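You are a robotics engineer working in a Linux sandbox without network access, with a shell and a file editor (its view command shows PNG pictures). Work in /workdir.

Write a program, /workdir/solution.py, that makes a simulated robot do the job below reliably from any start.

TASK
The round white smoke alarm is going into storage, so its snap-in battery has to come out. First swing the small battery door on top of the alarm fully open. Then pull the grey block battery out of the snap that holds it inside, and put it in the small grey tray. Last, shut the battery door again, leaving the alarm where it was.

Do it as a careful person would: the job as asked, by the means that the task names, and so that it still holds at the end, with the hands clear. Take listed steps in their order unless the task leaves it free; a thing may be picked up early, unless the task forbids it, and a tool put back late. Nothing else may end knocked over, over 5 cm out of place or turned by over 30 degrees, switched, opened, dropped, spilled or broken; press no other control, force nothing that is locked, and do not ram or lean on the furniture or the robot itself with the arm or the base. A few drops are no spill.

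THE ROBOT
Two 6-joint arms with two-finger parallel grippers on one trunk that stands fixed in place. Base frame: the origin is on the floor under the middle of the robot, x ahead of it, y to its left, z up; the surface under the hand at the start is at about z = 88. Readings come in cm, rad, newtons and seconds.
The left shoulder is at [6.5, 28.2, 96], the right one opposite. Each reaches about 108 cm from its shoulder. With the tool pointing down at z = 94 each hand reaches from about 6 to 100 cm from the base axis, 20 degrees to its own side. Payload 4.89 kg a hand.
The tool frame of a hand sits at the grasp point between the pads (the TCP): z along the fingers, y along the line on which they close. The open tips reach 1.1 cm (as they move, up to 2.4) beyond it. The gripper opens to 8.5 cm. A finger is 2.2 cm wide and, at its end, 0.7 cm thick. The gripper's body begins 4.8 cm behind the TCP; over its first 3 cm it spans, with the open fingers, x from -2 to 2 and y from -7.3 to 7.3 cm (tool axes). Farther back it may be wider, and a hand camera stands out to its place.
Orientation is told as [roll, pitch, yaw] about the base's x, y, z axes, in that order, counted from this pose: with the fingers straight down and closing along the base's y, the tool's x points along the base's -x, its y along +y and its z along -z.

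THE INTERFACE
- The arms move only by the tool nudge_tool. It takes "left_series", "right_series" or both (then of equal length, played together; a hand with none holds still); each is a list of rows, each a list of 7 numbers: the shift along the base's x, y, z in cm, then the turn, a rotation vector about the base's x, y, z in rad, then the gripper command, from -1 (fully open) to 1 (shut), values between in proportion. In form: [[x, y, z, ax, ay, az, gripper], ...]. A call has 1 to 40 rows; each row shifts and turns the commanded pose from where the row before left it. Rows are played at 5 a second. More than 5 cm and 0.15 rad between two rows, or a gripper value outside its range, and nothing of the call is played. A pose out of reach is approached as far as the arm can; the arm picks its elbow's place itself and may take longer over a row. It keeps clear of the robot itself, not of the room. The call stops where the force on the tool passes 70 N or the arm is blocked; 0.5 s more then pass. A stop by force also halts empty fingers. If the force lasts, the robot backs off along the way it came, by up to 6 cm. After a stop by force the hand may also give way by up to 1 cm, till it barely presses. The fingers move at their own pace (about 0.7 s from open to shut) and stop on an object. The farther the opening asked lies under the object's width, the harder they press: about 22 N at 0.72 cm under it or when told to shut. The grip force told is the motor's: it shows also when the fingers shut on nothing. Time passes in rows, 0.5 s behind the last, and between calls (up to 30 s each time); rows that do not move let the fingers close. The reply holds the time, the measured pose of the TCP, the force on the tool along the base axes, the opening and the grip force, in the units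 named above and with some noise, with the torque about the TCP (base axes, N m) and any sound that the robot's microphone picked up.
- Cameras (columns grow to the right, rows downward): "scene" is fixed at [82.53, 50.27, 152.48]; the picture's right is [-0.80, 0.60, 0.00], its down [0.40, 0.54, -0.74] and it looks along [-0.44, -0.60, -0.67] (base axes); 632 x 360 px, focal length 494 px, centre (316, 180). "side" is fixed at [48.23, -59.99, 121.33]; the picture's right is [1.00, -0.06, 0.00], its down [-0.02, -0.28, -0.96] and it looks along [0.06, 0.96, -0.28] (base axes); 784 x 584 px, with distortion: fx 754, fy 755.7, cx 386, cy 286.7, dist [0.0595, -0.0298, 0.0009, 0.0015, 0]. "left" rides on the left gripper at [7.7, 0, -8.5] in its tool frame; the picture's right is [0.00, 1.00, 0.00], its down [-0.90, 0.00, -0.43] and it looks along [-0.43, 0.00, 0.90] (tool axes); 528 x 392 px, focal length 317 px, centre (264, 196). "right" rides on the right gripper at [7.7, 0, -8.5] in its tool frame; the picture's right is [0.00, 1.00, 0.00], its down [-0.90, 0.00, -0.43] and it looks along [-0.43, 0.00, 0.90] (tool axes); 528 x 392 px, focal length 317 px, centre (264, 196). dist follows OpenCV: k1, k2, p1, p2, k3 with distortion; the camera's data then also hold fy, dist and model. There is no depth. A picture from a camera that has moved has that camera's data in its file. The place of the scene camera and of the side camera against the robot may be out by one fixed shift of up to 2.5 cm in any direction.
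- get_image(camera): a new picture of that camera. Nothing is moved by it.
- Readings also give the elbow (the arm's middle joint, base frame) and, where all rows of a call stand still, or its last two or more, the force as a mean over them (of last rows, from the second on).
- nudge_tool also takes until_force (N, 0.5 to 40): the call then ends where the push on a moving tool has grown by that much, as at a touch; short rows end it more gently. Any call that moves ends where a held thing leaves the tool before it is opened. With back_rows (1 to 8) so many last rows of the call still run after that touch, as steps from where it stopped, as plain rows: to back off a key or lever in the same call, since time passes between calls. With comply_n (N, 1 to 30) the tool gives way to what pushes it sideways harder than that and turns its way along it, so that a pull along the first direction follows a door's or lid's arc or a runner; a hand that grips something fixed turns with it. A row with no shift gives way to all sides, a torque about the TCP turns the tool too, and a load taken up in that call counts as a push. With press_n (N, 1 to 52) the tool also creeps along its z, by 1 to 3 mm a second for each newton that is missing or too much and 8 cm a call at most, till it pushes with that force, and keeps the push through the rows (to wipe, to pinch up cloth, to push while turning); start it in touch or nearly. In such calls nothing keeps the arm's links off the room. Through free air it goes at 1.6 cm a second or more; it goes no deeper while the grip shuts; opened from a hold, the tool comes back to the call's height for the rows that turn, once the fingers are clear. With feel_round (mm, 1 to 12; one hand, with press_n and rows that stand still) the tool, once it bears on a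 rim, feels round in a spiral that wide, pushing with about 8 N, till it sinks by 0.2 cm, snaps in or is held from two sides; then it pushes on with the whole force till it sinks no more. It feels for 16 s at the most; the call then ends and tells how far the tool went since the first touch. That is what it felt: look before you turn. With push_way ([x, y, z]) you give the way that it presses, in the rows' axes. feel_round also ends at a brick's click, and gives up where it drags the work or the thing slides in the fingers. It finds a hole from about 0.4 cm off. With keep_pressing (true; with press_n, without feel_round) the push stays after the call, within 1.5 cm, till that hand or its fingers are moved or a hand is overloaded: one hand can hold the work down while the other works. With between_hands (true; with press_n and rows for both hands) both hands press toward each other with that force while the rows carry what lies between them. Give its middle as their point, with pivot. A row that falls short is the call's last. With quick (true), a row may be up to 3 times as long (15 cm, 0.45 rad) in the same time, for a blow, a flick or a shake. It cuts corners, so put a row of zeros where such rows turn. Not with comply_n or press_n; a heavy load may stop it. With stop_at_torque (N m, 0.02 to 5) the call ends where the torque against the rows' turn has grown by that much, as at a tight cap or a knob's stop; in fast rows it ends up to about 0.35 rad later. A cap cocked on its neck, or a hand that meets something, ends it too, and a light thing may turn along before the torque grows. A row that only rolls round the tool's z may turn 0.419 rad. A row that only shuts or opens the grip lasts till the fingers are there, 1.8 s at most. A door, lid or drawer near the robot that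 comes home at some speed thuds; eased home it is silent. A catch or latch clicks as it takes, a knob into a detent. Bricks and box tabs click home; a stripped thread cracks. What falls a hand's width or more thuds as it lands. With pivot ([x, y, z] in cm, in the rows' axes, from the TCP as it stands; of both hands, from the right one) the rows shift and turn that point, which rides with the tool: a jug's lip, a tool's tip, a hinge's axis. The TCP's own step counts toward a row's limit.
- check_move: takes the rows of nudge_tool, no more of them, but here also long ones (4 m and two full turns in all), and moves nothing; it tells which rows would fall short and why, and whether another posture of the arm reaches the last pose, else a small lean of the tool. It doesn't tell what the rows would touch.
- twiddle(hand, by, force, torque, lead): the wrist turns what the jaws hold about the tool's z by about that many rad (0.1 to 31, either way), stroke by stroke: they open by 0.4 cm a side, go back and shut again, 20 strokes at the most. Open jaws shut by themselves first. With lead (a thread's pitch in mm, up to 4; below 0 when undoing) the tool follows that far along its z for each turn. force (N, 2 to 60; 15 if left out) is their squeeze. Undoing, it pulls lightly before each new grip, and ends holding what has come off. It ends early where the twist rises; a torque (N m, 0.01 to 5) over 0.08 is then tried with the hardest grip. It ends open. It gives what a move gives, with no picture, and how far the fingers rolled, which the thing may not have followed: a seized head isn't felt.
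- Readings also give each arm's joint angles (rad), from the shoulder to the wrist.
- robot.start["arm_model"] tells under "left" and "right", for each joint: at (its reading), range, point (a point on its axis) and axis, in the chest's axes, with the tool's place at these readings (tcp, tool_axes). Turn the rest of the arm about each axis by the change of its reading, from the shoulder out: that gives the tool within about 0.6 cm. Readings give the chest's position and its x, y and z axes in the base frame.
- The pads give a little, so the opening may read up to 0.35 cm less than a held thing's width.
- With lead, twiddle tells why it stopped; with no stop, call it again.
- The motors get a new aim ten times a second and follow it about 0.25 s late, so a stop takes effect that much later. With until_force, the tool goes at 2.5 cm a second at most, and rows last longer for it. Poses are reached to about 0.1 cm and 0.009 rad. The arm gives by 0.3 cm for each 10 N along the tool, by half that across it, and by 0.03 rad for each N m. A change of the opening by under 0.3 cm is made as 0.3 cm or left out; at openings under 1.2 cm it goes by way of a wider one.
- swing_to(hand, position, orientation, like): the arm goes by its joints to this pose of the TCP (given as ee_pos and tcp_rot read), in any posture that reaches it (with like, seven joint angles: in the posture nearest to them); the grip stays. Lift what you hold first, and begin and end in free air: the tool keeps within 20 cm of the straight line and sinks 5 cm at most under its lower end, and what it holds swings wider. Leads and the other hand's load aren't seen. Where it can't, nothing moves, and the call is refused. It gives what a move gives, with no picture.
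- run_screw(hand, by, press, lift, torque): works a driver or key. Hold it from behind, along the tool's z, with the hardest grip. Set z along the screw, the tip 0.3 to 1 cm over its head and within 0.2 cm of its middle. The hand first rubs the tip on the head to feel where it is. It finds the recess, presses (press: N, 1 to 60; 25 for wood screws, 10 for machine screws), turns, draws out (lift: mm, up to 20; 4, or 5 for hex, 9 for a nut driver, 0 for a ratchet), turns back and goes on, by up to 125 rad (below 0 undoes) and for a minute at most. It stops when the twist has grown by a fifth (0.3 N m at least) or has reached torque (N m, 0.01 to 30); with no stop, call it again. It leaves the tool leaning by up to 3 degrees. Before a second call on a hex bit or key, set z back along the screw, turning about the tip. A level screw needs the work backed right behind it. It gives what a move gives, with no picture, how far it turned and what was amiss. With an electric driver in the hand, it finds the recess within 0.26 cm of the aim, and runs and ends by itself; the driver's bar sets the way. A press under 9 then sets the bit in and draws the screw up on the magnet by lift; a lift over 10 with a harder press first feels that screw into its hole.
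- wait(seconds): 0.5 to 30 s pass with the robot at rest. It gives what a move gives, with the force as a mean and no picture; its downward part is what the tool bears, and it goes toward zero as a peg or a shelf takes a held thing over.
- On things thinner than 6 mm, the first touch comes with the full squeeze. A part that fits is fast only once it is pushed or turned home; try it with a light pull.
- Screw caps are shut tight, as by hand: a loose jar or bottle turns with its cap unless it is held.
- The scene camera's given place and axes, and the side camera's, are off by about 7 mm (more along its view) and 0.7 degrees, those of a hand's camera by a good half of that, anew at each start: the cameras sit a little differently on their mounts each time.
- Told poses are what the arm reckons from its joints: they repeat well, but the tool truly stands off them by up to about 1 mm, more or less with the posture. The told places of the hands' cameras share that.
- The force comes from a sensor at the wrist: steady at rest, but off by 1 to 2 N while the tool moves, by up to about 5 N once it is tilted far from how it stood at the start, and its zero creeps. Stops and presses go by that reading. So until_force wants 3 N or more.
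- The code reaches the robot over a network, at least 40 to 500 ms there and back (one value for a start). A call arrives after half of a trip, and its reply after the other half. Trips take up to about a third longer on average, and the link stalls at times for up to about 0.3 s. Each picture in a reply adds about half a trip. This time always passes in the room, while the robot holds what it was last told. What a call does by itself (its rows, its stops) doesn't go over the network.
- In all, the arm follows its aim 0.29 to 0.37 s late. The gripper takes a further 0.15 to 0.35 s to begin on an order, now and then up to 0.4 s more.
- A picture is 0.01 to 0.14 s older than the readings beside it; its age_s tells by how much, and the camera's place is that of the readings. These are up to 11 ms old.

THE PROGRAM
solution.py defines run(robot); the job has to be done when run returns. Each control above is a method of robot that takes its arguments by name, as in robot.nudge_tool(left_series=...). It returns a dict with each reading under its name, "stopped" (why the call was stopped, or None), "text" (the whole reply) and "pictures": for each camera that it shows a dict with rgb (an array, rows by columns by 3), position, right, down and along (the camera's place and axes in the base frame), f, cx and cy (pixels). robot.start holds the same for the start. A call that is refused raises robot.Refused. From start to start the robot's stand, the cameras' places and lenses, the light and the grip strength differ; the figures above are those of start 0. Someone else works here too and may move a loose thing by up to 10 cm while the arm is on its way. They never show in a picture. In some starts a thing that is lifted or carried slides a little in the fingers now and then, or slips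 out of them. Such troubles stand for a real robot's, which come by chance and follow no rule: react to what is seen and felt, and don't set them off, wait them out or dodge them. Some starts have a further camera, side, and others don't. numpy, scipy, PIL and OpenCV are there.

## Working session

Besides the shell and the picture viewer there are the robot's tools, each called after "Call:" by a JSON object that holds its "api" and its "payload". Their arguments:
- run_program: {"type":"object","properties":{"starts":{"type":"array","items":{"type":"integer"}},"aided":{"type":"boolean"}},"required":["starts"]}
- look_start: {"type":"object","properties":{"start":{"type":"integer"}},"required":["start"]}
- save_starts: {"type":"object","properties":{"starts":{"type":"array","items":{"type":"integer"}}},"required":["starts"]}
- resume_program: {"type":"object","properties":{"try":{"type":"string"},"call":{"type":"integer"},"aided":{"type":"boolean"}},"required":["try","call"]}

Start 0 reads:
time: 0.0
left_ee_pos: [53.8, 30.36, 115.41]
left_tcp_rot: [0.0, 0.0, 0.0]
left_ft_force: [0.0, 0.0, 0.0]
left_torque: [0.0, 0.0, 0.0]
left_finger_gap: 8.52
left_finger_force: 0.0
left_joint angles: [-0.037, -0.044, 0.0, 1.585, 1.541, 1.571, -0.037]
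left_elbow: [4.19, 41.2, 138.5]
right_ee_pos: [46.04, -11.54, 117.48]
right_tcp_rot: [0.0, -0.002, 0.0]
right_ft_force: [0.0, 0.0, 0.0]
right_torque: [0.0, 0.0, 0.0]
right_finger_gap: 8.52
right_finger_force: 0.1
right_joint angles: [0.38, -0.014, 0.0, 1.503, 1.491, 1.571, 0.38]
right_elbow: [5.23, -41.61, 138.52]
chest position: [0.0, 0.01, 96.0]
chest axes: [[1.0, 0.0, 0.0], [0.0, 1.0, 0.0], [0.0, 0.0, 1.0]]
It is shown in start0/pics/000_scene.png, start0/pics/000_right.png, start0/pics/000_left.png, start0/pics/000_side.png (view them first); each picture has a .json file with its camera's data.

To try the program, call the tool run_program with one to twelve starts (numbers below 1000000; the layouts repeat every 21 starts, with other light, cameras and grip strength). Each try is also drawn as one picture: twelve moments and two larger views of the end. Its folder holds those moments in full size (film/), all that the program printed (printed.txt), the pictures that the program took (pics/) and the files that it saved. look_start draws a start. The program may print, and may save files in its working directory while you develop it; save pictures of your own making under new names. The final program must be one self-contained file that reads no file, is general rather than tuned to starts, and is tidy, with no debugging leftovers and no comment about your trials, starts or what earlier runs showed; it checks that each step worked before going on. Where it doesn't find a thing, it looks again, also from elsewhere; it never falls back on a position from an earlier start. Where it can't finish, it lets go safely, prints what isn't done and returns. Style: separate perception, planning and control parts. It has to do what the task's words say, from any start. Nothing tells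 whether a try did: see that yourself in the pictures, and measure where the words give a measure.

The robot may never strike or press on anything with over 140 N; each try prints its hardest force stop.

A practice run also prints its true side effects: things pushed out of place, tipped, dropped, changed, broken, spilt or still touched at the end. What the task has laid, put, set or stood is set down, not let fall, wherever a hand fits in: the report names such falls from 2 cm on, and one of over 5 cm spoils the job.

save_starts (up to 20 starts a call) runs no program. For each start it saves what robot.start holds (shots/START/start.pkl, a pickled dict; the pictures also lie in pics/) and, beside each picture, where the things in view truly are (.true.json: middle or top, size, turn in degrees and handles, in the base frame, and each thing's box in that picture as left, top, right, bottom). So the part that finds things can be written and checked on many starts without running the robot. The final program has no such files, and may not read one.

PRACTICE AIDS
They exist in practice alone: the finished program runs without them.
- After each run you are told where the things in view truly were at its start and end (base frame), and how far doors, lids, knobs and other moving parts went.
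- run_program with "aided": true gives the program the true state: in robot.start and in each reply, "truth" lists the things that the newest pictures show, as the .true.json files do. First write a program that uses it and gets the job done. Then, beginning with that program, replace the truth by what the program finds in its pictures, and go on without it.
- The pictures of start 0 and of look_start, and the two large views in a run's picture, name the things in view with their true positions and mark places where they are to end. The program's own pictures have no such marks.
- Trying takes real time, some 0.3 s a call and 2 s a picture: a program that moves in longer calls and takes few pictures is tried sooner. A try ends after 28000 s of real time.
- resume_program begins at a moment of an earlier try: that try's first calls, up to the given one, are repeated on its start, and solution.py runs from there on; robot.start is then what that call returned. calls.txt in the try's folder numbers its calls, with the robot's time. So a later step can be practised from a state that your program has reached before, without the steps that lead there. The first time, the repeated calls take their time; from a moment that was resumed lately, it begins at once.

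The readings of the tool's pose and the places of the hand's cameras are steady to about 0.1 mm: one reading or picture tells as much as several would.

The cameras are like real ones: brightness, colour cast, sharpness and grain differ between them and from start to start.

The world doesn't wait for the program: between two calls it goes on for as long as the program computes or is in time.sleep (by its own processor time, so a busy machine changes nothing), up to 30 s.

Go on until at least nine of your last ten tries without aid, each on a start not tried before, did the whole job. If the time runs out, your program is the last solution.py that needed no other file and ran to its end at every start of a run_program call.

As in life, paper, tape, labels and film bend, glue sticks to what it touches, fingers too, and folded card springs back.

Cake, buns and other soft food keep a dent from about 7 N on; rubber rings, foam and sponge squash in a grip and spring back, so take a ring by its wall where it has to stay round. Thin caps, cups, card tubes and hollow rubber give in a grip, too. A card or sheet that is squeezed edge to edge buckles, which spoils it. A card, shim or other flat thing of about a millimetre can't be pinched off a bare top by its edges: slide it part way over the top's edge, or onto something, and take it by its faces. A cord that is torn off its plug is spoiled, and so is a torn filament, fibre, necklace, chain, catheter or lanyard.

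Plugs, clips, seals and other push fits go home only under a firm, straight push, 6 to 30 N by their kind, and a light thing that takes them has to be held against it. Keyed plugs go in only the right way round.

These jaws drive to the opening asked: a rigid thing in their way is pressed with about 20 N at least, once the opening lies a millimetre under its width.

```bash
cd /workdir; ls -laR . | head -50; cat start0/pics/*.json; nproc; python3 -c "import cv2, scipy, numpy; print(cv2.__version__, scipy.__version__, numpy.__version__)"
```

```text
.:
total 16
drwxr-xr-x  4 agent agent 4096 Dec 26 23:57 .
drwxr-xr-x 22 root  root  4096 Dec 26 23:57 ..
drwxr-xr-x  2 agent agent 4096 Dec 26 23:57 pics
drwxr-xr-x  3 agent agent 4096 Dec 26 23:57 start0

./pics:
total 8
drwxr-xr-x 2 agent agent 4096 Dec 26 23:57 .
drwxr-xr-x 4 agent agent 4096 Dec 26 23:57 ..

./start0:
total 12
drwxr-xr-x 3 agent agent 4096 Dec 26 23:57 .
drwxr-xr-x 4 agent agent 4096 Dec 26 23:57 ..
drwxr-xr-x 2 agent agent 4096 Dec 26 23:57 pics

./start0/pics:
total 1380
drwxr-xr-x 2 agent agent   4096 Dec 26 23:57 .
drwxr-xr-x 3 agent agent   4096 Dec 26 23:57 ..
-rw-r--r-- 1 agent agent    194 Jan  1  1970 000_left.json
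-rw-r--r-- 1 agent agent 253970 Jan  1  1970 000_left.png
-rw-r--r-- 1 agent agent    195 Jan  1  1970 000_right.json
-rw-r--r-- 1 agent agent 240317 Jan  1  1970 000_right.png
-rw-r--r-- 1 agent agent    195 Jan  1  1970 000_scene.json
-rw-r--r-- 1 agent agent 341416 Jan  1  1970 000_scene.png
-rw-r--r-- 1 agent agent    274 Jan  1  1970 000_side.json
-rw-r--r-- 1 agent agent 541862 Jan  1  1970 000_side.png
{"position": [46.17, 30.34, 123.84], "right": [0.002, 1.0, -0.0009], "down": [0.9024, -0.0014, 0.4309], "along": [0.4309, -0.0017, -0.9024], "f": 317.3, "cx": 264.0, "cy": 196.0, "age_s": 0.096}{"position": [38.36, -11.61, 126.12], "right": [0.0017, 1.0, -0.0003], "down": [0.9021, -0.0014, 0.4315], "along": [0.4315, -0.001, -0.9021], "f": 317.3, "cx": 264.0, "cy": 196.0, "age_s": 0.096}{"position": [82.53, 50.27, 152.48], "right": [-0.8037, 0.5951, 0.0], "down": [0.398, 0.5376, -0.7434], "along": [-0.4423, -0.5974, -0.6689], "f": 494.5, "cx": 316.0, "cy": 180.0, "age_s": 0.077}{"position": [48.23, -59.99, 121.33], "right": [0.998, -0.0627, 0.0], "down": [-0.0177, -0.2825, -0.9591], "along": [0.0601, 0.9572, -0.2831], "f": 754.0, "cx": 386.0, "cy": 286.7, "fy": 755.7, "dist": [0.0595, -0.0298, 0.0009, 0.0015, 0], "model": "radial", "age_s": 0.087}2
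4.12.0 1.16.1 2.3.5
```

View /workdir/start0/pics/000_scene.png

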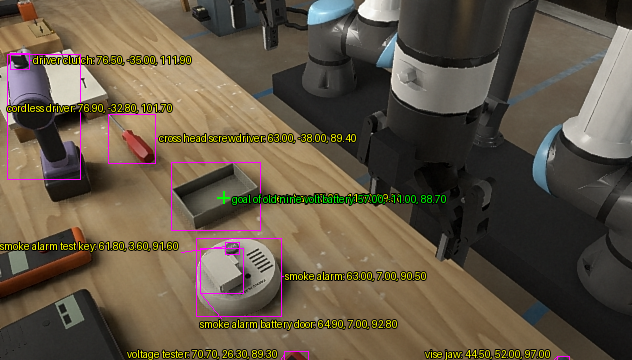

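View /workdir/start0/pics/000_right.png

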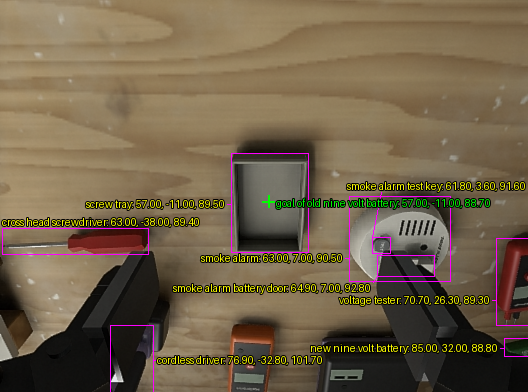

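View /workdir/start0/pics/000_left.png

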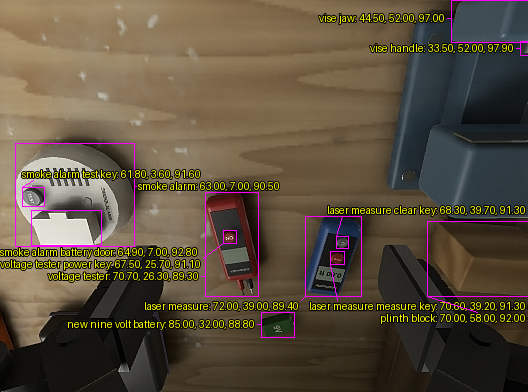

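View /workdir/start0/pics/000_side.png

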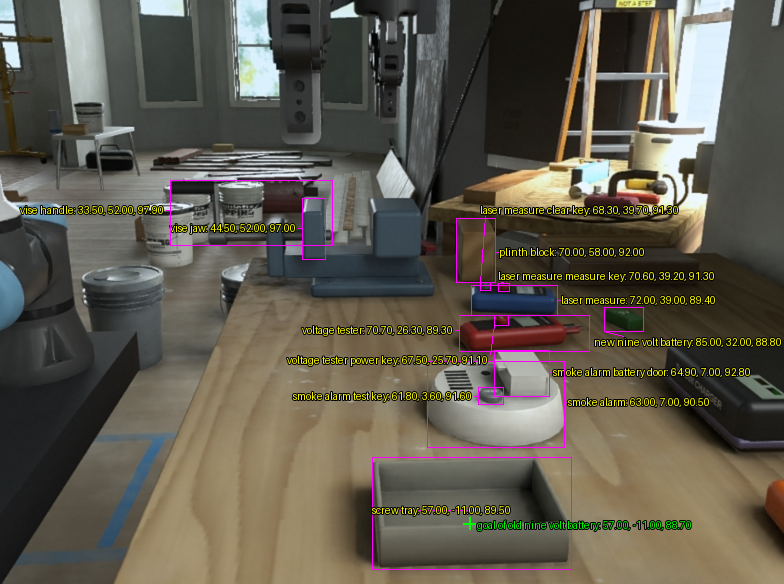

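Call:
{"api": "save_starts", "payload": {"starts": [0,1,2,3,4,5,6,7,8,9,10,11,12,13,14,15,16,17,18,19]}}

```text
shots/0: start.pkl, pics/000_scene.true.json, pics/000_right.true.json, pics/000_left.true.json, pics/000_side.true.json
shots/1: start.pkl, pics/000_scene.true.json, pics/000_right.true.json, pics/000_left.true.json, pics/000_side.true.json
shots/2: start.pkl, pics/000_scene.true.json, pics/000_right.true.json, pics/000_left.true.json, pics/000_side.true.json
shots/3: start.pkl, pics/000_scene.true.json, pics/000_right.true.json, pics/000_left.true.json, pics/000_side.true.json
shots/4: start.pkl, pics/000_scene.true.json, pics/000_right.true.json, pics/000_left.true.json, pics/000_side.true.json
shots/5: start.pkl, pics/000_scene.true.json, pics/000_right.true.json, pics/000_left.true.json, pics/000_side.true.json
shots/6: start.pkl, pics/000_scene.true.json, pics/000_right.true.json, pics/000_left.true.json, pics/000_side.true.json
shots/7: start.pkl, pics/000_scene.true.json, pics/000_right.true.json, pics/000_left.true.json, pics/000_side.true.json
shots/8: start.pkl, pics/000_scene.true.json, pics/000_right.true.json, pics/000_left.true.json, pics/000_side.true.json
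shots/9: start.pkl, pics/000_scene.true.json, pics/000_right.true.json, pics/000_left.true.json, pics/000_side.true.json
shots/10: start.pkl, pics/000_scene.true.json, pics/000_right.true.json, pics/000_left.true.json, pics/000_side.true.json
shots/11: start.pkl, pics/000_scene.true.json, pics/000_right.true.json, pics/000_left.true.json, pics/000_side.true.json
shots/12: start.pkl, pics/000_scene.true.json, pics/000_right.true.json, pics/000_left.true.json, pics/000_side.true.json
shots/13: start.pkl, pics/000_scene.true.json, pics/000_right.true.json, pics/000_left.true.json, pics/000_side.true.json
shots/14: start.pkl, pics/000_scene.true.json, pics/000_right.true.json, pics/000_left.true.json, pics/000_side.true.json
shots/15: start.pkl, pics/000_scene.true.json, pics/000_right.true.json, pics/000_left.true.json, pics/000_side.true.json
shots/16: start.pkl, pics/000_scene.true.json, pics/000_right.true.json, pics/000_left.true.json, pics/000_side.true.json
shots/17: start.pkl, pics/000_scene.true.json, pics/000_right.true.json, pics/000_left.true.json, pics/000_side.true.json
shots/18: start.pkl, pics/000_scene.true.json, pics/000_right.true.json, pics/000_left.true.json, pics/000_side.true.json
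shots/19: start.pkl, pics/000_scene.true.json, pics/000_right.true.json, pics/000_left.true.json, pics/000_side.true.json
```

```bash
cd /workdir; ls -R shots | head -40; ls pics | head; cat shots/0/*right*.true.json
```

```text
shots:
0
1
10
11
12
13
14
15
16
17
18
19
2
3
4
5
6
7
8
9

shots/0:
pics
start.pkl

shots/0/pics:
000_left.json
000_left.png
000_left.true.json
000_right.json
000_right.png
000_right.true.json
000_scene.json
000_scene.png
000_scene.true.json
000_side.json
000_side.png
000_side.true.json
cat: 'shots/0/*right*.true.json': No such file or directory
```

```bash
cd /workdir; cat shots/0/pics/000_right.true.json; echo; python3 -c "
import pickle
d=pickle.load(open('shots/0/start.pkl','rb'))
for k,v in d.items():
    if k=='pictures':
        for c,p in v.items(): print(c,{a:(b if a!='rgb' else b.shape) for a,b in p.items()})
    else: print(k,repr(v))
"
```

```text
{"time_s": 0.0, "things": [{"name": "smoke alarm battery door", "centre": [64.9, 7.0, 92.8], "handles": [[63.3, 7.0, 93.1]], "moves": "turns", "axis": [0.0, 1.0, 0.0], "pivot": [67.2, 7.0, 93.2], "now": -0.0, "shut_open": [0.0, 120.0], "box": [377, 255, 434, 276]}, {"name": "smoke alarm", "centre": [63.0, 7.0, 90.5], "size": [13.2, 13.2, 5.1], "yaw": 0.0, "tilt": 0, "foot_top_z": [88.0, 93.1], "box": [349, 196, 450, 281]}, {"name": "screw tray", "centre": [57.0, -11.0, 89.5], "size": [13.0, 9.0, 3.0], "yaw": 0.0, "tilt": 0, "foot_top_z": [88.0, 91.0], "box": [231, 153, 308, 252]}, {"name": "voltage tester power key", "centre": [67.5, 25.7, 91.1], "handles": [[67.5, 25.7, 91.4]], "moves": "slides", "axis": [0.0, 0.0, -1.0], "now": -0.0, "shut_open": [0.0, 0.4]}, {"name": "laser measure clear key", "centre": [68.3, 39.7, 91.3], "handles": [[68.3, 39.7, 91.6]], "moves": "slides", "axis": [0.0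, 0.0, -1.0], "now": -0.0, "shut_open": [0.0, 0.4]}, {"name": "vise jaw", "centre": [44.5, 52.0, 97.0], "moves": "slides", "axis": [1.0, 0.0, 0.0], "now": 0.0, "shut_open": [0.0, 6.6]}, {"name": "voltage tester", "centre": [70.7, 26.3, 89.3], "size": [4.6, 16.0, 2.6], "yaw": -80.0, "tilt": 0, "foot_top_z": [88.0, 90.6], "box": [496, 238, 528, 325]}, {"name": "laser measure measure key", "centre": [70.6, 39.2, 91.3], "handles": [[70.6, 39.2, 91.6]], "moves": "slides", "axis": [0.0, 0.0, -1.0], "now": -0.0, "shut_open": [0.0, 0.4]}, {"name": "laser measure", "centre": [72.0, 39.0, 89.4], "size": [5.0, 11.5, 2.8], "yaw": -100.0, "tilt": 0, "foot_top_z": [88.0, 90.8]}, {"name": "smoke alarm test key", "centre": [61.8, 3.6, 91.6], "handles": [[61.8, 3.6, 92.0]], "moves": "slides", "axis": [0.0, 0.0, -1.0], "now": -0.0, "shut_open": [0.0, 0.4], "box": [372, 237, 390, 253]}, {"name": "vise handle", "centre": [33.5, 52.0, 97.9], "handles": [[26.5, 52.0, 103.0]], "moves": "turns", "axis": [1.0, 0.0, 0.0], "pivot": [30.2, 52.0, 95.8], "now": 0.0, "shut_open": [0.0, 2970.0]}, {"name": "driver clutch", "centre": [76.5, -35.0, 111.9], "handles": [[76.5, -35.0, 112.5]], "moves": "turns", "axis": [0.0, 0.0, -1.0], "pivot": [76.5, -35.0, 110.8], "now": 120.0, "shut_open": [0.0, 120.0]}, {"name": "cross head screwdriver", "centre": [63.0, -38.0, 89.4], "size": [3.2, 20.0, 2.8], "yaw": 3.0, "tilt": 0, "foot_top_z": [88.0, 90.8], "box": [2, 228, 148, 254]}, {"name": "cordless driver", "centre": [76.9, -32.8, 101.7], "size": [6.0, 16.7, 18.3], "yaw": 170.0, "tilt": 180, "foot_top_z": [92.6, 110.8], "box": [110, 325, 153, 392]}, {"name": "plinth block", "centre": [70.0, 58.0, 92.0], "size": [11.0, 5.0, 8.0], "yaw": 85.0, "tilt": 0, "foot_top_z": [88.0, 96.0]}, {"name": "new nine volt battery",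 "centre": [85.0, 32.0, 88.8], "size": [2.6, 4.6, 1.7], "yaw": 20.0, "tilt": 0, "foot_top_z": [88.0, 89.7], "box": [504, 338, 528, 356]}]}
stopped None
text 'time: 0.0\nleft_ee_pos: [53.8, 30.36, 115.41]\nleft_tcp_rot: [0.0, 0.0, 0.0]\nleft_ft_force: [0.0, 0.0, 0.0]\nleft_torque: [0.0, 0.0, 0.0]\nleft_finger_gap: 8.52\nleft_finger_force: 0.0\nleft_joint angles: [-0.037, -0.044, 0.0, 1.585, 1.541, 1.571, -0.037]\nleft_elbow: [4.19, 41.2, 138.5]\nright_ee_pos: [46.04, -11.54, 117.48]\nright_tcp_rot: [0.0, -0.002, 0.0]\nright_ft_force: [0.0, 0.0, 0.0]\nright_torque: [0.0, 0.0, 0.0]\nright_finger_gap: 8.52\nright_finger_force: 0.1\nright_joint angles: [0.38, -0.014, 0.0, 1.503, 1.491, 1.571, 0.38]\nright_elbow: [5.23, -41.61, 138.52]\nchest position: [0.0, 0.01, 96.0]\nchest axes: [[1.0, 0.0, 0.0], [0.0, 1.0, 0.0], [0.0, 0.0, 1.0]]'
time 0.0
left_ee_pos [53.8, 30.36, 115.41]
left_tcp_rot [0.0, 0.0, 0.0]
left_ft_force [0.0, 0.0, 0.0]
left_torque [0.0, 0.0, 0.0]
left_finger_gap 8.52
left_finger_force 0.0
left_joint angles [-0.037, -0.044, 0.0, 1.585, 1.541, 1.571, -0.037]
left_elbow [4.19, 41.2, 138.5]
right_ee_pos [46.04, -11.54, 117.48]
right_tcp_rot [0.0, -0.002, 0.0]
right_ft_force [0.0, 0.0, 0.0]
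right_torque [0.0, 0.0, 0.0]
right_finger_gap 8.52
right_finger_force 0.1
right_joint angles [0.38, -0.014, 0.0, 1.503, 1.491, 1.571, 0.38]
right_elbow [5.23, -41.61, 138.52]
chest position [0.0, 0.01, 96.0]
chest axes [[1.0, 0.0, 0.0], [0.0, 1.0, 0.0], [0.0, 0.0, 1.0]]
scene {'position': array([ 82.53,  50.27, 152.48]), 'right': array([-0.8037,  0.5951,  0.    ]), 'down': array([ 0.398 ,  0.5376, -0.7434]), 'along': array([-0.4423, -0.5974, -0.6689]), 'f': 494.5, 'cx': 316.0, 'cy': 180.0, 'age_s': 0.077, 'rgb': (360, 632, 3)}
right {'position': array([ 38.36, -11.61, 126.12]), 'right': array([ 1.7e-03,  1.0e+00, -3.0e-04]), 'down': array([ 0.9021, -0.0014,  0.4315]), 'along': array([ 0.4315, -0.001 , -0.9021]), 'f': 317.3, 'cx': 264.0, 'cy': 196.0, 'age_s': 0.096, 'rgb': (392, 528, 3)}
left {'position': array([ 46.17,  30.34, 123.84]), 'right': array([ 2.e-03,  1.e+00, -9.e-04]), 'down': array([ 0.9024, -0.0014,  0.4309]), 'along': array([ 0.4309, -0.0017, -0.9024]), 'f': 317.3, 'cx': 264.0, 'cy': 196.0, 'age_s': 0.096, 'rgb': (392, 528, 3)}
side {'position': array([ 48.23, -59.99, 121.33]), 'right': array([ 0.998 , -0.0627,  0.    ]), 'down': array([-0.0177, -0.2825, -0.9591]), 'along': array([ 0.0601,  0.9572, -0.2831]), 'f': 754.0, 'cx': 386.0, 'cy': 286.7, 'fy': 755.7, 'dist': array([ 0.0595, -0.0298,  0.0009,  0.0015,  0.    ]), 'model': 'radial', 'age_s': 0.087, 'rgb': (584, 784, 3)}
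arm_model {'left': {'at': [-0.037, -0.04311, 0.0, 1.58476, 1.54165, 1.57027, -0.03718], 'range': [[-2.96706, 2.96706], [-1.65806, 1.95477], [0.0, 0.0], [0.03491, 2.86234], [-1.15192, 4.76475], [-2.96706, 2.96706], [-3.05433, 3.05433]], 'point': [[6.0, 42.0, 0.0], [6.51, 28.21, 0.0], [6.51, 28.21, 0.0], [4.19, 41.23, 42.46], [43.35, 42.68, 43.6], [43.82, 29.99, 43.6], [53.81, 30.36, 33.6]], 'axis': [[0.0, 0.0, -1.0], [-0.0371, 0.9993, 0.0], [0.0, 0.0, 0.0], [-0.0371, 0.9993, 0.0], [0.0371, -0.9993, 0.0], [0.9993, 0.0371, 0.0], [0.0, 0.0005, 1.0]], 'slides': [False, False, False, False, False, False, False], 'tcp': [53.81, 30.35, 19.4], 'tool_axes': [[-1.0, 0.0001, 0.0], [0.0001, 1.0, -0.0005], [0.0, -0.0005, -1.0]]}, 'right': {'at': [0.38066, -0.01396, 0.0, 1.50343, 1.49051, 1.5708, 0.38031], 'range': [[-2.96706, 2.96706], [-1.65806, 1.95477], [0.0, 0.0], [0.03491, 2.86234], [-1.15192, 4.76475], [-2.96706, 2.96706], [-3.05433, 3.05433]], 'point': [[6.0, -42.0, 0.0], [0.87, -29.19, 0.0], [0.87, -29.19, 0.0], [5.19, -41.57, 42.5], [41.46, -27.05, 45.68], [36.74, -15.26, 45.68], [46.04, -11.55, 35.69]], 'axis': [[0.0, 0.0, 1.0], [-0.3715, 0.9284, 0.0], [0.0, 0.0, 0.0], [-0.3715, 0.9284, 0.0], [0.3715, -0.9284, 0.0], [-0.9284, -0.3715, -0.001], [0.0009, 0.0003, -1.0]], 'slides': [False, False, False, False, False, False, False], 'tcp': [46.05, -11.54, 21.48], 'tool_axes': [[-1.0, -0.0003, -0.0009], [-0.0003, 1.0, 0.0003], [0.0009, 0.0003, -1.0]]}}
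```

Call:
{"api": "save_starts", "payload": {"starts": [20,21,22,23,24,25,26,27,28,29,30,31,32,33,34,35,36,37,38,39]}}

```text
shots/20: start.pkl, pics/000_scene.true.json, pics/000_right.true.json, pics/000_left.true.json, pics/000_side.true.json
shots/21: start.pkl, pics/000_scene.true.json, pics/000_right.true.json, pics/000_left.true.json, pics/000_side.true.json
shots/22: start.pkl, pics/000_scene.true.json, pics/000_right.true.json, pics/000_left.true.json, pics/000_side.true.json
shots/23: start.pkl, pics/000_scene.true.json, pics/000_right.true.json, pics/000_left.true.json, pics/000_side.true.json
shots/24: start.pkl, pics/000_scene.true.json, pics/000_right.true.json, pics/000_left.true.json, pics/000_side.true.json
shots/25: start.pkl, pics/000_scene.true.json, pics/000_right.true.json, pics/000_left.true.json, pics/000_side.true.json
shots/26: start.pkl, pics/000_scene.true.json, pics/000_right.true.json, pics/000_left.true.json, pics/000_side.true.json
shots/27: start.pkl, pics/000_scene.true.json, pics/000_right.true.json, pics/000_left.true.json, pics/000_side.true.json
shots/28: start.pkl, pics/000_scene.true.json, pics/000_right.true.json, pics/000_left.true.json, pics/000_side.true.json
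shots/29: start.pkl, pics/000_scene.true.json, pics/000_right.true.json, pics/000_left.true.json, pics/000_side.true.json
shots/30: start.pkl, pics/000_scene.true.json, pics/000_right.true.json, pics/000_left.true.json, pics/000_side.true.json
shots/31: start.pkl, pics/000_scene.true.json, pics/000_right.true.json, pics/000_left.true.json, pics/000_side.true.json
shots/32: start.pkl, pics/000_scene.true.json, pics/000_right.true.json, pics/000_left.true.json, pics/000_side.true.json
shots/33: start.pkl, pics/000_scene.true.json, pics/000_right.true.json, pics/000_left.true.json, pics/000_side.true.json
shots/34: start.pkl, pics/000_scene.true.json, pics/000_right.true.json, pics/000_left.true.json, pics/000_side.true.json
shots/35: start.pkl, pics/000_scene.true.json, pics/000_right.true.json, pics/000_left.true.json, pics/000_side.true.json
shots/36: start.pkl, pics/000_scene.true.json, pics/000_right.true.json, pics/000_left.true.json, pics/000_side.true.json
shots/37: start.pkl, pics/000_scene.true.json, pics/000_right.true.json, pics/000_left.true.json, pics/000_side.true.json
shots/38: start.pkl, pics/000_scene.true.json, pics/000_right.true.json, pics/000_left.true.json, pics/000_side.true.json
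shots/39: start.pkl, pics/000_scene.true.json, pics/000_right.true.json, pics/000_left.true.json, pics/000_side.true.json
```

```bash
cd /workdir; mkdir -p dev; cat > dev/summ.py <<'E'
import pickle,json,glob,numpy as np
def truth(s):
    T={}
    for f in glob.glob(f'/workdir/shots/{s}/pics/*.true.json'):
        for t in json.load(open(f))['things']: T.setdefault(t['name'],t)
    return T
if __name__=='__main__':
  for s in range(40):
    d=pickle.load(open(f'shots/{s}/start.pkl','rb')); T=truth(s)
    a=T['smoke alarm'];dr=T['smoke alarm battery door'];tr=T['screw tray']
    print(s,a['centre'],a['size'],a['yaw'],a['foot_top_z'],'|',dr['pivot'],dr['handles'],dr['shut_open'],'|',tr['centre'],tr['size'],tr['yaw'],'|',d['left_ee_pos'],d['right_ee_pos'],list(d['pictures']),d['pictures']['left']['rgb'].shape,d['pictures']['left']['f'], d['chest position'])
  for s in range(0,8):
    print(s,[(k,v['centre']) for k,v in truth(s).items() if 'size' in v])
E
python3 dev/summ.py
```

```text
0 [63.0, 7.0, 90.5] [13.2, 13.2, 5.1] 0.0 [88.0, 93.1] | [67.2, 7.0, 93.2] [[63.3, 7.0, 93.1]] [0.0, 120.0] | [57.0, -11.0, 89.5] [13.0, 9.0, 3.0] 0.0 | [53.8, 30.36, 115.41] [46.04, -11.54, 117.48] ['scene', 'right', 'left', 'side'] (392, 528, 3) 317.3 [0.0, 0.01, 96.0]
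1 [73.0, 7.0, 90.5] [13.2, 13.2, 5.1] 0.0 [88.0, 93.1] | [77.2, 7.0, 93.2] [[73.3, 7.0, 93.1]] [0.0, 120.0] | [67.0, -11.0, 89.5] [13.0, 9.0, 3.0] 0.0 | [61.97, 37.19, 114.22] [58.97, -16.68, 113.32] ['scene', 'right', 'left', 'side'] (392, 528, 3) 317.3 [-0.01, -0.01, 96.02]
2 [68.0, 7.0, 90.5] [13.2, 13.2, 5.1] 0.0 [88.0, 93.1] | [72.2, 7.0, 93.2] [[68.3, 7.0, 93.1]] [0.0, 120.0] | [62.0, -11.0, 89.5] [13.0, 9.0, 3.0] 0.0 | [47.9, 29.08, 116.65] [53.83, -15.8, 117.15] ['scene', 'right', 'left', 'side'] (392, 528, 3) 317.3 [0.01, 0.01, 96.01]
3 [63.0, 7.0, 90.5] [13.2, 13.2, 5.1] 0.0 [88.0, 93.1] | [67.2, 7.0, 93.2] [[63.3, 7.0, 93.1]] [0.0, 120.0] | [57.0, -11.0, 89.5] [13.0, 9.0, 3.0] 0.0 | [48.0, 28.91, 120.18] [54.23, -14.09, 112.29] ['scene', 'right', 'left', 'side'] (392, 528, 3) 317.3 [0.0, -0.02, 96.02]
4 [73.0, 7.0, 90.5] [13.2, 13.2, 5.1] 0.0 [88.0, 93.1] | [77.2, 7.0, 93.2] [[73.3, 7.0, 93.1]] [0.0, 120.0] | [67.0, -11.0, 89.5] [13.0, 9.0, 3.0] 0.0 | [52.8, 33.16, 115.43] [51.05, -23.17, 119.93] ['scene', 'right', 'left', 'side'] (392, 528, 3) 317.3 [-0.01, -0.0, 96.0]
5 [68.0, 7.0, 90.5] [13.2, 13.2, 5.1] 0.0 [88.0, 93.1] | [72.2, 7.0, 93.2] [[68.3, 7.0, 93.1]] [0.0, 120.0] | [62.0, -11.0, 89.5] [13.0, 9.0, 3.0] 0.0 | [49.2, 26.87, 116.84] [44.92, -15.22, 122.77] ['scene', 'right', 'left', 'side'] (392, 528, 3) 317.3 [0.01, 0.01, 96.0]
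6 [63.0, 7.0, 90.5] [13.2, 13.2, 5.1] 0.0 [88.0, 93.1] | [67.2, 7.0, 93.2] [[63.3, 7.0, 93.1]] [0.0, 120.0] | [57.0, -11.0, 89.5] [13.0, 9.0, 3.0] 0.0 | [57.16, 35.26, 113.02] [55.21, -23.56, 115.43] ['scene', 'right', 'left', 'side'] (392, 528, 3) 317.3 [-0.01, -0.0, 96.02]
7 [73.0, 7.0, 90.5] [13.2, 13.2, 5.1] 0.0 [88.0, 93.1] | [77.2, 7.0, 93.2] [[73.3, 7.0, 93.1]] [0.0, 120.0] | [67.0, -11.0, 89.5] [13.0, 9.0, 3.0] 0.0 | [62.6, 37.84, 112.73] [54.34, -13.65, 116.12] ['scene', 'right', 'left', 'side'] (392, 528, 3) 317.3 [0.0, -0.01, 96.0]
8 [68.0, 7.0, 90.5] [13.2, 13.2, 5.1] 0.0 [88.0, 93.1] | [72.2, 7.0, 93.2] [[68.3, 7.0, 93.1]] [0.0, 120.0] | [62.0, -11.0, 89.5] [13.0, 9.0, 3.0] 0.0 | [51.06, 23.25, 113.74] [54.12, -14.57, 115.09] ['scene', 'right', 'left', 'side'] (392, 528, 3) 317.3 [0.01, -0.01, 95.99]
9 [63.0, 7.0, 90.5] [13.2, 13.2, 5.1] 0.0 [88.0, 93.1] | [67.2, 7.0, 93.2] [[63.3, 7.0, 93.1]] [0.0, 120.0] | [57.0, -11.0, 89.5] [13.0, 9.0, 3.0] 0.0 | [59.94, 30.05, 116.24] [44.92, -15.29, 121.54] ['scene', 'right', 'left', 'side'] (392, 528, 3) 317.3 [-0.01, -0.01, 96.0]
10 [73.0, 7.0, 90.5] [13.2, 13.2, 5.1] 0.0 [88.0, 93.1] | [77.2, 7.0, 93.2] [[73.3, 7.0, 93.1]] [0.0, 120.0] | [67.0, -11.0, 89.5] [13.0, 9.0, 3.0] 0.0 | [52.18, 20.48, 115.96] [45.33, -13.96, 118.85] ['scene', 'right', 'left', 'side'] (392, 528, 3) 317.3 [-0.02, -0.0, 95.99]
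11 [68.0, 7.0, 90.5] [13.2, 13.2, 5.1] 0.0 [88.0, 93.1] | [72.2, 7.0, 93.2] [[68.3, 7.0, 93.1]] [0.0, 120.0] | [62.0, -11.0, 89.5] [13.0, 9.0, 3.0] 0.0 | [49.45, 26.38, 119.51] [52.49, -19.69, 118.89] ['scene', 'right', 'left', 'side'] (392, 528, 3) 317.3 [0.01, 0.01, 96.01]
12 [63.0, 7.0, 90.5] [13.2, 13.2, 5.1] 0.0 [88.0, 93.1] | [67.2, 7.0, 93.2] [[63.3, 7.0, 93.1]] [0.0, 120.0] | [57.0, -11.0, 89.5] [13.0, 9.0, 3.0] 0.0 | [60.88, 32.77, 115.56] [51.98, -20.98, 116.25] ['scene', 'right', 'left', 'side'] (392, 528, 3) 317.3 [-0.02, 0.01, 96.01]
13 [73.0, 7.0, 90.5] [13.2, 13.2, 5.1] 0.0 [88.0, 93.1] | [77.2, 7.0, 93.2] [[73.3, 7.0, 93.1]] [0.0, 120.0] | [67.0, -11.0, 89.5] [13.0, 9.0, 3.0] 0.0 | [49.87, 25.6, 112.99] [51.44, -22.22, 112.92] ['scene', 'right', 'left', 'side'] (392, 528, 3) 317.3 [0.01, 0.01, 95.99]
14 [68.0, 7.0, 90.5] [13.2, 13.2, 5.1] 0.0 [88.0, 93.1] | [72.2, 7.0, 93.2] [[68.3, 7.0, 93.1]] [0.0, 120.0] | [62.0, -11.0, 89.5] [13.0, 9.0, 3.0] 0.0 | [51.49, 22.1, 119.09] [44.54, -16.37, 122.79] ['scene', 'right', 'left', 'side'] (392, 528, 3) 317.3 [0.01, -0.02, 96.0]
15 [73.0, 7.0, 90.5] [13.2, 13.2, 5.1] 0.0 [88.0, 93.1] | [77.2, 7.0, 93.2] [[73.3, 7.0, 93.1]] [0.0, 120.0] | [67.0, -11.0, 89.5] [13.0, 9.0, 3.0] 0.0 | [48.03, 29.03, 120.48] [54.03, -14.99, 112.98] ['scene', 'right', 'left', 'side'] (392, 528, 3) 317.3 [0.01, 0.01, 95.99]
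16 [68.0, 7.0, 90.5] [13.2, 13.2, 5.1] 0.0 [88.0, 93.1] | [72.2, 7.0, 93.2] [[68.3, 7.0, 93.1]] [0.0, 120.0] | [62.0, -11.0, 89.5] [13.0, 9.0, 3.0] 0.0 | [50.49, 24.42, 112.76] [56.71, -22.95, 114.8] ['scene', 'right', 'left', 'side'] (392, 528, 3) 317.3 [-0.02, -0.0, 95.98]
17 [68.0, 7.0, 90.5] [13.2, 13.2, 5.1] 0.0 [88.0, 93.1] | [72.2, 7.0, 93.2] [[68.3, 7.0, 93.1]] [0.0, 120.0] | [62.0, -11.0, 89.5] [13.0, 9.0, 3.0] 0.0 | [47.31, 30.02, 112.19] [52.43, -19.78, 117.61] ['scene', 'right', 'left', 'side'] (392, 528, 3) 317.3 [-0.0, 0.0, 96.0]
18 [68.0, 7.0, 90.5] [13.2, 13.2, 5.1] 0.0 [88.0, 93.1] | [72.2, 7.0, 93.2] [[68.3, 7.0, 93.1]] [0.0, 120.0] | [62.0, -11.0, 89.5] [13.0, 9.0, 3.0] 0.0 | [51.82, 21.32, 121.49] [45.3, -14.12, 119.24] ['scene', 'right', 'left', 'side'] (392, 528, 3) 317.3 [-0.01, 0.0, 96.0]
19 [68.0, 7.0, 90.5] [13.2, 13.2, 5.1] 0.0 [88.0, 93.1] | [72.2, 7.0, 93.2] [[68.3, 7.0, 93.1]] [0.0, 120.0] | [62.0, -11.0, 89.5] [13.0, 9.0, 3.0] 0.0 | [53.42, 28.58, 113.0] [51.33, -22.46, 114.09] ['scene', 'right', 'left', 'side'] (392, 528, 3) 317.3 [-0.02, 0.01, 96.0]
20 [68.0, 7.0, 90.5] [13.2, 13.2, 5.1] 0.0 [88.0, 93.1] | [72.2, 7.0, 93.2] [[68.3, 7.0, 93.1]] [0.0, 120.0] | [62.0, -11.0, 89.5] [13.0, 9.0, 3.0] 0.0 | [49.91, 25.47, 123.08] [52.44, -19.93, 115.49] ['scene', 'right', 'left', 'side'] (392, 528, 3) 317.3 [0.02, 0.01, 96.02]
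21 [63.0, 7.0, 90.5] [13.2, 13.2, 5.1] 0.0 [88.0, 93.1] | [67.2, 7.0, 93.2] [[63.3, 7.0, 93.1]] [0.0, 120.0] | [57.0, -11.0, 89.5] [13.0, 9.0, 3.0] 0.0 | [50.35, 24.69, 120.83] [53.96, -15.17, 113.16] ['scene', 'right', 'left', 'side'] (392, 528, 3) 317.3 [0.0, -0.01, 96.01]
22 [73.0, 7.0, 90.5] [13.2, 13.2, 5.1] 0.0 [88.0, 93.1] | [77.2, 7.0, 93.2] [[73.3, 7.0, 93.1]] [0.0, 120.0] | [67.0, -11.0, 89.5] [13.0, 9.0, 3.0] 0.0 | [57.77, 35.83, 119.29] [56.78, -23.81, 117.03] ['scene', 'right', 'left', 'side'] (392, 528, 3) 317.3 [0.02, 0.01, 96.01]
23 [68.0, 7.0, 90.5] [13.2, 13.2, 5.1] 0.0 [88.0, 93.1] | [72.2, 7.0, 93.2] [[68.3, 7.0, 93.1]] [0.0, 120.0] | [62.0, -11.0, 89.5] [13.0, 9.0, 3.0] 0.0 | [50.24, 24.85, 114.73] [45.95, -11.85, 116.92] ['scene', 'right', 'left', 'side'] (392, 528, 3) 317.3 [-0.01, 0.01, 95.99]
24 [63.0, 7.0, 90.5] [13.2, 13.2, 5.1] 0.0 [88.0, 93.1] | [67.2, 7.0, 93.2] [[63.3, 7.0, 93.1]] [0.0, 120.0] | [57.0, -11.0, 89.5] [13.0, 9.0, 3.0] 0.0 | [51.12, 22.99, 120.55] [45.69, -12.71, 120.83] ['scene', 'right', 'left', 'side'] (392, 528, 3) 317.3 [-0.0, 0.01, 96.01]
25 [73.0, 7.0, 90.5] [13.2, 13.2, 5.1] 0.0 [88.0, 93.1] | [77.2, 7.0, 93.2] [[73.3, 7.0, 93.1]] [0.0, 120.0] | [67.0, -11.0, 89.5] [13.0, 9.0, 3.0] 0.0 | [59.36, 28.97, 112.15] [57.97, -26.59, 118.11] ['scene', 'right', 'left', 'side'] (392, 528, 3) 317.3 [0.0, -0.01, 96.0]
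26 [68.0, 7.0, 90.5] [13.2, 13.2, 5.1] 0.0 [88.0, 93.1] | [72.2, 7.0, 93.2] [[68.3, 7.0, 93.1]] [0.0, 120.0] | [62.0, -11.0, 89.5] [13.0, 9.0, 3.0] 0.0 | [54.32, 24.58, 117.56] [45.43, -13.54, 122.58] ['scene', 'right', 'left', 'side'] (392, 528, 3) 317.3 [-0.0, -0.0, 95.99]
27 [63.0, 7.0, 90.5] [13.2, 13.2, 5.1] 0.0 [88.0, 93.1] | [67.2, 7.0, 93.2] [[63.3, 7.0, 93.1]] [0.0, 120.0] | [57.0, -11.0, 89.5] [13.0, 9.0, 3.0] 0.0 | [48.64, 27.83, 119.66] [45.17, -14.62, 122.21] ['scene', 'right', 'left', 'side'] (392, 528, 3) 317.3 [0.01, 0.0, 96.0]
28 [73.0, 7.0, 90.5] [13.2, 13.2, 5.1] 0.0 [88.0, 93.1] | [77.2, 7.0, 93.2] [[73.3, 7.0, 93.1]] [0.0, 120.0] | [67.0, -11.0, 89.5] [13.0, 9.0, 3.0] 0.0 | [51.36, 22.42, 120.46] [52.12, -20.77, 116.25] ['scene', 'right', 'left', 'side'] (392, 528, 3) 317.3 [0.01, 0.01, 96.04]
29 [68.0, 7.0, 90.5] [13.2, 13.2, 5.1] 0.0 [88.0, 93.1] | [72.2, 7.0, 93.2] [[68.3, 7.0, 93.1]] [0.0, 120.0] | [62.0, -11.0, 89.5] [13.0, 9.0, 3.0] 0.0 | [58.86, 23.69, 116.45] [52.03, -20.84, 116.59] ['scene', 'right', 'left', 'side'] (392, 528, 3) 317.3 [-0.0, -0.01, 96.0]
30 [63.0, 7.0, 90.5] [13.2, 13.2, 5.1] 0.0 [88.0, 93.1] | [67.2, 7.0, 93.2] [[63.3, 7.0, 93.1]] [0.0, 120.0] | [57.0, -11.0, 89.5] [13.0, 9.0, 3.0] 0.0 | [53.97, 28.73, 121.5] [54.57, -12.69, 112.79] ['scene', 'right', 'left', 'side'] (392, 528, 3) 317.3 [-0.01, -0.01, 96.0]
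31 [73.0, 7.0, 90.5] [13.2, 13.2, 5.1] 0.0 [88.0, 93.1] | [77.2, 7.0, 93.2] [[73.3, 7.0, 93.1]] [0.0, 120.0] | [67.0, -11.0, 89.5] [13.0, 9.0, 3.0] 0.0 | [51.92, 20.94, 112.75] [57.18, -22.16, 112.16] ['scene', 'right', 'left', 'side'] (392, 528, 3) 317.3 [0.02, -0.01, 96.0]
32 [68.0, 7.0, 90.5] [13.2, 13.2, 5.1] 0.0 [88.0, 93.1] | [72.2, 7.0, 93.2] [[68.3, 7.0, 93.1]] [0.0, 120.0] | [62.0, -11.0, 89.5] [13.0, 9.0, 3.0] 0.0 | [56.37, 34.28, 117.14] [53.62, -16.27, 115.84] ['scene', 'right', 'left', 'side'] (392, 528, 3) 317.3 [0.01, -0.02, 95.99]
33 [63.0, 7.0, 90.5] [13.2, 13.2, 5.1] 0.0 [88.0, 93.1] | [67.2, 7.0, 93.2] [[63.3, 7.0, 93.1]] [0.0, 120.0] | [57.0, -11.0, 89.5] [13.0, 9.0, 3.0] 0.0 | [62.98, 27.67, 112.68] [52.51, -19.55, 113.16] ['scene', 'right', 'left', 'side'] (392, 528, 3) 317.3 [0.01, 0.01, 96.0]
34 [73.0, 7.0, 90.5] [13.2, 13.2, 5.1] 0.0 [88.0, 93.1] | [77.2, 7.0, 93.2] [[73.3, 7.0, 93.1]] [0.0, 120.0] | [67.0, -11.0, 89.5] [13.0, 9.0, 3.0] 0.0 | [48.83, 27.5, 118.29] [53.41, -17.09, 118.04] ['scene', 'right', 'left', 'side'] (392, 528, 3) 317.3 [-0.02, 0.01, 96.0]
35 [68.0, 7.0, 90.5] [13.2, 13.2, 5.1] 0.0 [88.0, 93.1] | [72.2, 7.0, 93.2] [[68.3, 7.0, 93.1]] [0.0, 120.0] | [62.0, -11.0, 89.5] [13.0, 9.0, 3.0] 0.0 | [57.94, 28.26, 116.67] [52.49, -19.67, 120.34] ['scene', 'right', 'left', 'side'] (392, 528, 3) 317.3 [0.01, 0.0, 95.98]
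36 [73.0, 7.0, 90.5] [13.2, 13.2, 5.1] 0.0 [88.0, 93.1] | [77.2, 7.0, 93.2] [[73.3, 7.0, 93.1]] [0.0, 120.0] | [67.0, -11.0, 89.5] [13.0, 9.0, 3.0] 0.0 | [43.68, 18.53, 122.42] [44.82, -15.59, 121.9] ['scene', 'right', 'left', 'side'] (392, 528, 3) 317.3 [-0.0, 0.01, 96.0]
37 [68.0, 7.0, 90.5] [13.2, 13.2, 5.1] 0.0 [88.0, 93.1] | [72.2, 7.0, 93.2] [[68.3, 7.0, 93.1]] [0.0, 120.0] | [62.0, -11.0, 89.5] [13.0, 9.0, 3.0] 0.0 | [49.08, 27.07, 119.66] [45.91, -12.1, 120.13] ['scene', 'right', 'left', 'side'] (392, 528, 3) 317.3 [0.01, 0.02, 95.98]
38 [68.0, 7.0, 90.5] [13.2, 13.2, 5.1] 0.0 [88.0, 93.1] | [72.2, 7.0, 93.2] [[68.3, 7.0, 93.1]] [0.0, 120.0] | [62.0, -11.0, 89.5] [13.0, 9.0, 3.0] 0.0 | [48.4, 28.3, 122.86] [53.13, -17.77, 117.85] ['scene', 'right', 'left', 'side'] (392, 528, 3) 317.3 [-0.0, -0.0, 96.0]
39 [68.0, 7.0, 90.5] [13.2, 13.2, 5.1] 0.0 [88.0, 93.1] | [72.2, 7.0, 93.2] [[68.3, 7.0, 93.1]] [0.0, 120.0] | [62.0, -11.0, 89.5] [13.0, 9.0, 3.0] 0.0 | [51.1, 22.95, 121.56] [52.67, -18.99, 116.9] ['scene', 'right', 'left', 'side'] (392, 528, 3) 317.3 [0.01, -0.02, 95.99]
0 [('smoke alarm', [63.0, 7.0, 90.5]), ('screw tray', [57.0, -11.0, 89.5]), ('voltage tester', [70.7, 26.3, 89.3]), ('laser measure', [72.0, 39.0, 89.4]), ('cross head screwdriver', [63.0, -38.0, 89.4]), ('cordless driver', [76.9, -32.8, 101.7]), ('plinth block', [70.0, 58.0, 92.0]), ('new nine volt battery', [85.0, 32.0, 88.8])]
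1 [('smoke alarm', [73.0, 7.0, 90.5]), ('old nine volt battery', [75.4, 7.0, 92.1]), ('screw tray', [67.0, -11.0, 89.5]), ('laser measure', [82.0, 39.0, 89.4]), ('voltage tester', [80.7, 26.3, 89.3]), ('cross head screwdriver', [73.0, -38.0, 89.4]), ('cordless driver', [86.9, -32.8, 101.7]), ('plinth block', [80.0, 58.0, 92.0]), ('battery pack', [87.0, -32.0, 90.3])]
2 [('smoke alarm', [68.0, 7.0, 90.5]), ('screw tray', [62.0, -11.0, 89.5]), ('cordless driver', [81.9, -32.8, 101.7]), ('cross head screwdriver', [68.0, -38.0, 89.4]), ('voltage tester', [75.7, 26.3, 89.3]), ('laser measure', [77.0, 39.0, 89.4]), ('battery pack', [82.0, -32.0, 90.3])]
3 [('smoke alarm', [63.0, 7.0, 90.5]), ('old nine volt battery', [65.4, 7.0, 92.1]), ('screw tray', [57.0, -11.0, 89.5]), ('cordless driver', [76.9, -32.8, 101.7]), ('cross head screwdriver', [63.0, -38.0, 89.4]), ('battery pack', [77.0, -32.0, 90.3]), ('voltage tester', [70.7, 26.3, 89.3]), ('stud finder', [87.0, -14.0, 89.5])]
4 [('smoke alarm', [73.0, 7.0, 90.5]), ('screw tray', [67.0, -11.0, 89.5]), ('voltage tester', [80.7, 26.3, 89.3]), ('cross head screwdriver', [73.0, -38.0, 89.4]), ('laser measure', [82.0, 39.0, 89.4]), ('cordless driver', [86.9, -32.8, 101.7]), ('plinth block', [80.0, 58.0, 92.0])]
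5 [('smoke alarm', [68.0, 7.0, 90.5]), ('screw tray', [62.0, -11.0, 89.5]), ('voltage tester', [75.7, 26.3, 89.3]), ('laser measure', [77.0, 39.0, 89.4]), ('cross head screwdriver', [68.0, -38.0, 89.4]), ('cordless driver', [81.9, -32.8, 101.7])]
6 [('smoke alarm', [63.0, 7.0, 90.5]), ('screw tray', [57.0, -11.0, 89.5]), ('cordless driver', [76.9, -32.8, 101.7]), ('voltage tester', [70.7, 26.3, 89.3]), ('laser measure', [72.0, 39.0, 89.4]), ('cross head screwdriver', [63.0, -38.0, 89.4])]
7 [('smoke alarm', [73.0, 7.0, 90.5]), ('screw tray', [67.0, -11.0, 89.5]), ('laser measure', [82.0, 39.0, 89.4]), ('voltage tester', [80.7, 26.3, 89.3]), ('plinth block', [80.0, 58.0, 92.0]), ('cross head screwdriver', [73.0, -38.0, 89.4]), ('cordless driver', [86.9, -32.8, 101.7]), ('new nine volt battery', [95.0, 32.0, 88.8])]
```

```bash
cd /workdir; cat shots/1/pics/*.true.json | python3 -c "
import sys,re
s=sys.stdin.read()
for m in re.finditer(r'\{\"name\": \"(old nine|smoke).*?\}',s): print(m.group(0))
"; cat > dev/mont.py <<'E'
import pickle,json,cv2,numpy as np
def crop(s,cam,name='smoke alarm',pad=15,out=400):
    d=pickle.load(open(f'/workdir/shots/{s}/start.pkl','rb'))
    T={t['name']:t for t in json.load(open(f'/workdir/shots/{s}/pics/000_{cam}.true.json'))['things']}
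    if name not in T or 'box' not in T[name]: return np.zeros((out,out,3),np.uint8)
    l,t,r,b=T[name]['box']; im=d['pictures'][cam]['rgb']
    cx,cy=(l+r)/2,(t+b)/2; h=max(r-l,b-t)/2+pad
    M=np.array([[out/(2*h),0,-(cx-h)*out/(2*h)],[0,out/(2*h),-(cy-h)*out/(2*h)]])
    return cv2.warpAffine(im,M,(out,out),flags=cv2.INTER_CUBIC)[:,:,::-1]
rows=[np.hstack([crop(s,c) for c in ['scene','side','left','right']]) for s in [0,1,3]]
cv2.imwrite('/workdir/dev/m.png',np.vstack(rows))
ims=[pickle.load(open(f'/workdir/shots/{s}/start.pkl','rb'))['pictures']['scene']['rgb'][:,:,::-1] for s in range(21)]
ims=[cv2.resize(i,(474,270)) for i in ims[:20]]
cv2.imwrite('/workdir/dev/m2.png',np.vstack([np.hstack(ims[i:i+4]) for i in range(0,20,4)]))
E
python3 dev/mont.py
```

```text
{"name": "smoke alarm battery door", "centre": [74.9, 7.0, 92.8], "handles": [[73.3, 7.0, 93.1]], "moves": "turns", "axis": [0.0, 1.0, 0.0], "pivot": [77.2, 7.0, 93.2], "now": -0.0, "shut_open": [0.0, 120.0], "box": [0, 232, 49, 267]}
{"name": "smoke alarm", "centre": [73.0, 7.0, 90.5], "size": [13.2, 13.2, 5.1], "yaw": 0.0, "tilt": 0, "foot_top_z": [88.0, 93.1], "box": [0, 165, 85, 266]}
{"name": "old nine volt battery", "centre": [75.4, 7.0, 92.1], "size": [2.6, 4.6, 1.7], "yaw": 0.0, "tilt": 0, "foot_top_z": [91.2, 92.9]}
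{"name": "smoke alarm test key", "centre": [71.8, 3.6, 91.6], "handles": [[71.8, 3.6, 92.0]], "moves": "slides", "axis": [0.0, 0.0, -1.0], "now": -0.0, "shut_open": [0.0, 0.4]}
{"name": "smoke alarm battery door", "centre": [74.9, 7.0, 92.8], "handles": [[73.3, 7.0, 93.1]], "moves": "turns", "axis": [0.0, 1.0, 0.0], "pivot": [77.2, 7.0, 93.2], "now": -0.0, "shut_open": [0.0, 120.0], "box": [434, 255, 503, 290]}
{"name": "smoke alarm", "centre": [73.0, 7.0, 90.5], "size": [13.2, 13.2, 5.1], "yaw": 0.0, "tilt": 0, "foot_top_z": [88.0, 93.1], "box": [399, 187, 519, 270]}
{"name": "old nine volt battery", "centre": [75.4, 7.0, 92.1], "size": [2.6, 4.6, 1.7], "yaw": 0.0, "tilt": 0, "foot_top_z": [91.2, 92.9]}
{"name": "smoke alarm test key", "centre": [71.8, 3.6, 91.6], "handles": [[71.8, 3.6, 92.0]], "moves": "slides", "axis": [0.0, 0.0, -1.0], "now": -0.0, "shut_open": [0.0, 0.4], "box": [431, 233, 452, 251]}
{"name": "smoke alarm battery door", "centre": [74.9, 7.0, 92.8], "handles": [[73.3, 7.0, 93.1]], "moves": "turns", "axis": [0.0, 1.0, 0.0], "pivot": [77.2, 7.0, 93.2], "now": -0.0, "shut_open": [0.0, 120.0], "box": [376, 245, 414, 289]}
{"name": "smoke alarm", "centre": [73.0, 7.0, 90.5], "size": [13.2, 13.2, 5.1], "yaw": 0.0, "tilt": 0, "foot_top_z": [88.0, 93.1], "box": [340, 235, 419, 309]}
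{"name": "old nine volt battery", "centre": [75.4, 7.0, 92.1], "size": [2.6, 4.6, 1.7], "yaw": 0.0, "tilt": 0, "foot_top_z": [91.2, 92.9]}
{"name": "smoke alarm test key", "centre": [71.8, 3.6, 91.6], "handles": [[71.8, 3.6, 92.0]], "moves": "slides", "axis": [0.0, 0.0, -1.0], "now": -0.0, "shut_open": [0.0, 0.4], "box": [358, 267, 371, 281]}
{"name": "smoke alarm battery door", "centre": [74.9, 7.0, 92.8], "handles": [[73.3, 7.0, 93.1]], "moves": "turns", "axis": [0.0, 1.0, 0.0], "pivot": [77.2, 7.0, 93.2], "now": -0.0, "shut_open": [0.0, 120.0], "box": [167, 413, 243, 469]}
{"name": "smoke alarm", "centre": [73.0, 7.0, 90.5], "size": [13.2, 13.2, 5.1], "yaw": 0.0, "tilt": 0, "foot_top_z": [88.0, 93.1], "box": [155, 412, 301, 514]}
{"name": "old nine volt battery", "centre": [75.4, 7.0, 92.1], "size": [2.6, 4.6, 1.7], "yaw": 0.0, "tilt": 0, "foot_top_z": [91.2, 92.9], "box": [209, 450, 211, 464]}
{"name": "smoke alarm test key", "centre": [71.8, 3.6, 91.6], "handles": [[71.8, 3.6, 92.0]], "moves": "slides", "axis": [0.0, 0.0, -1.0], "now": -0.0, "shut_open": [0.0, 0.4], "box": [207, 413, 227, 420]}
```

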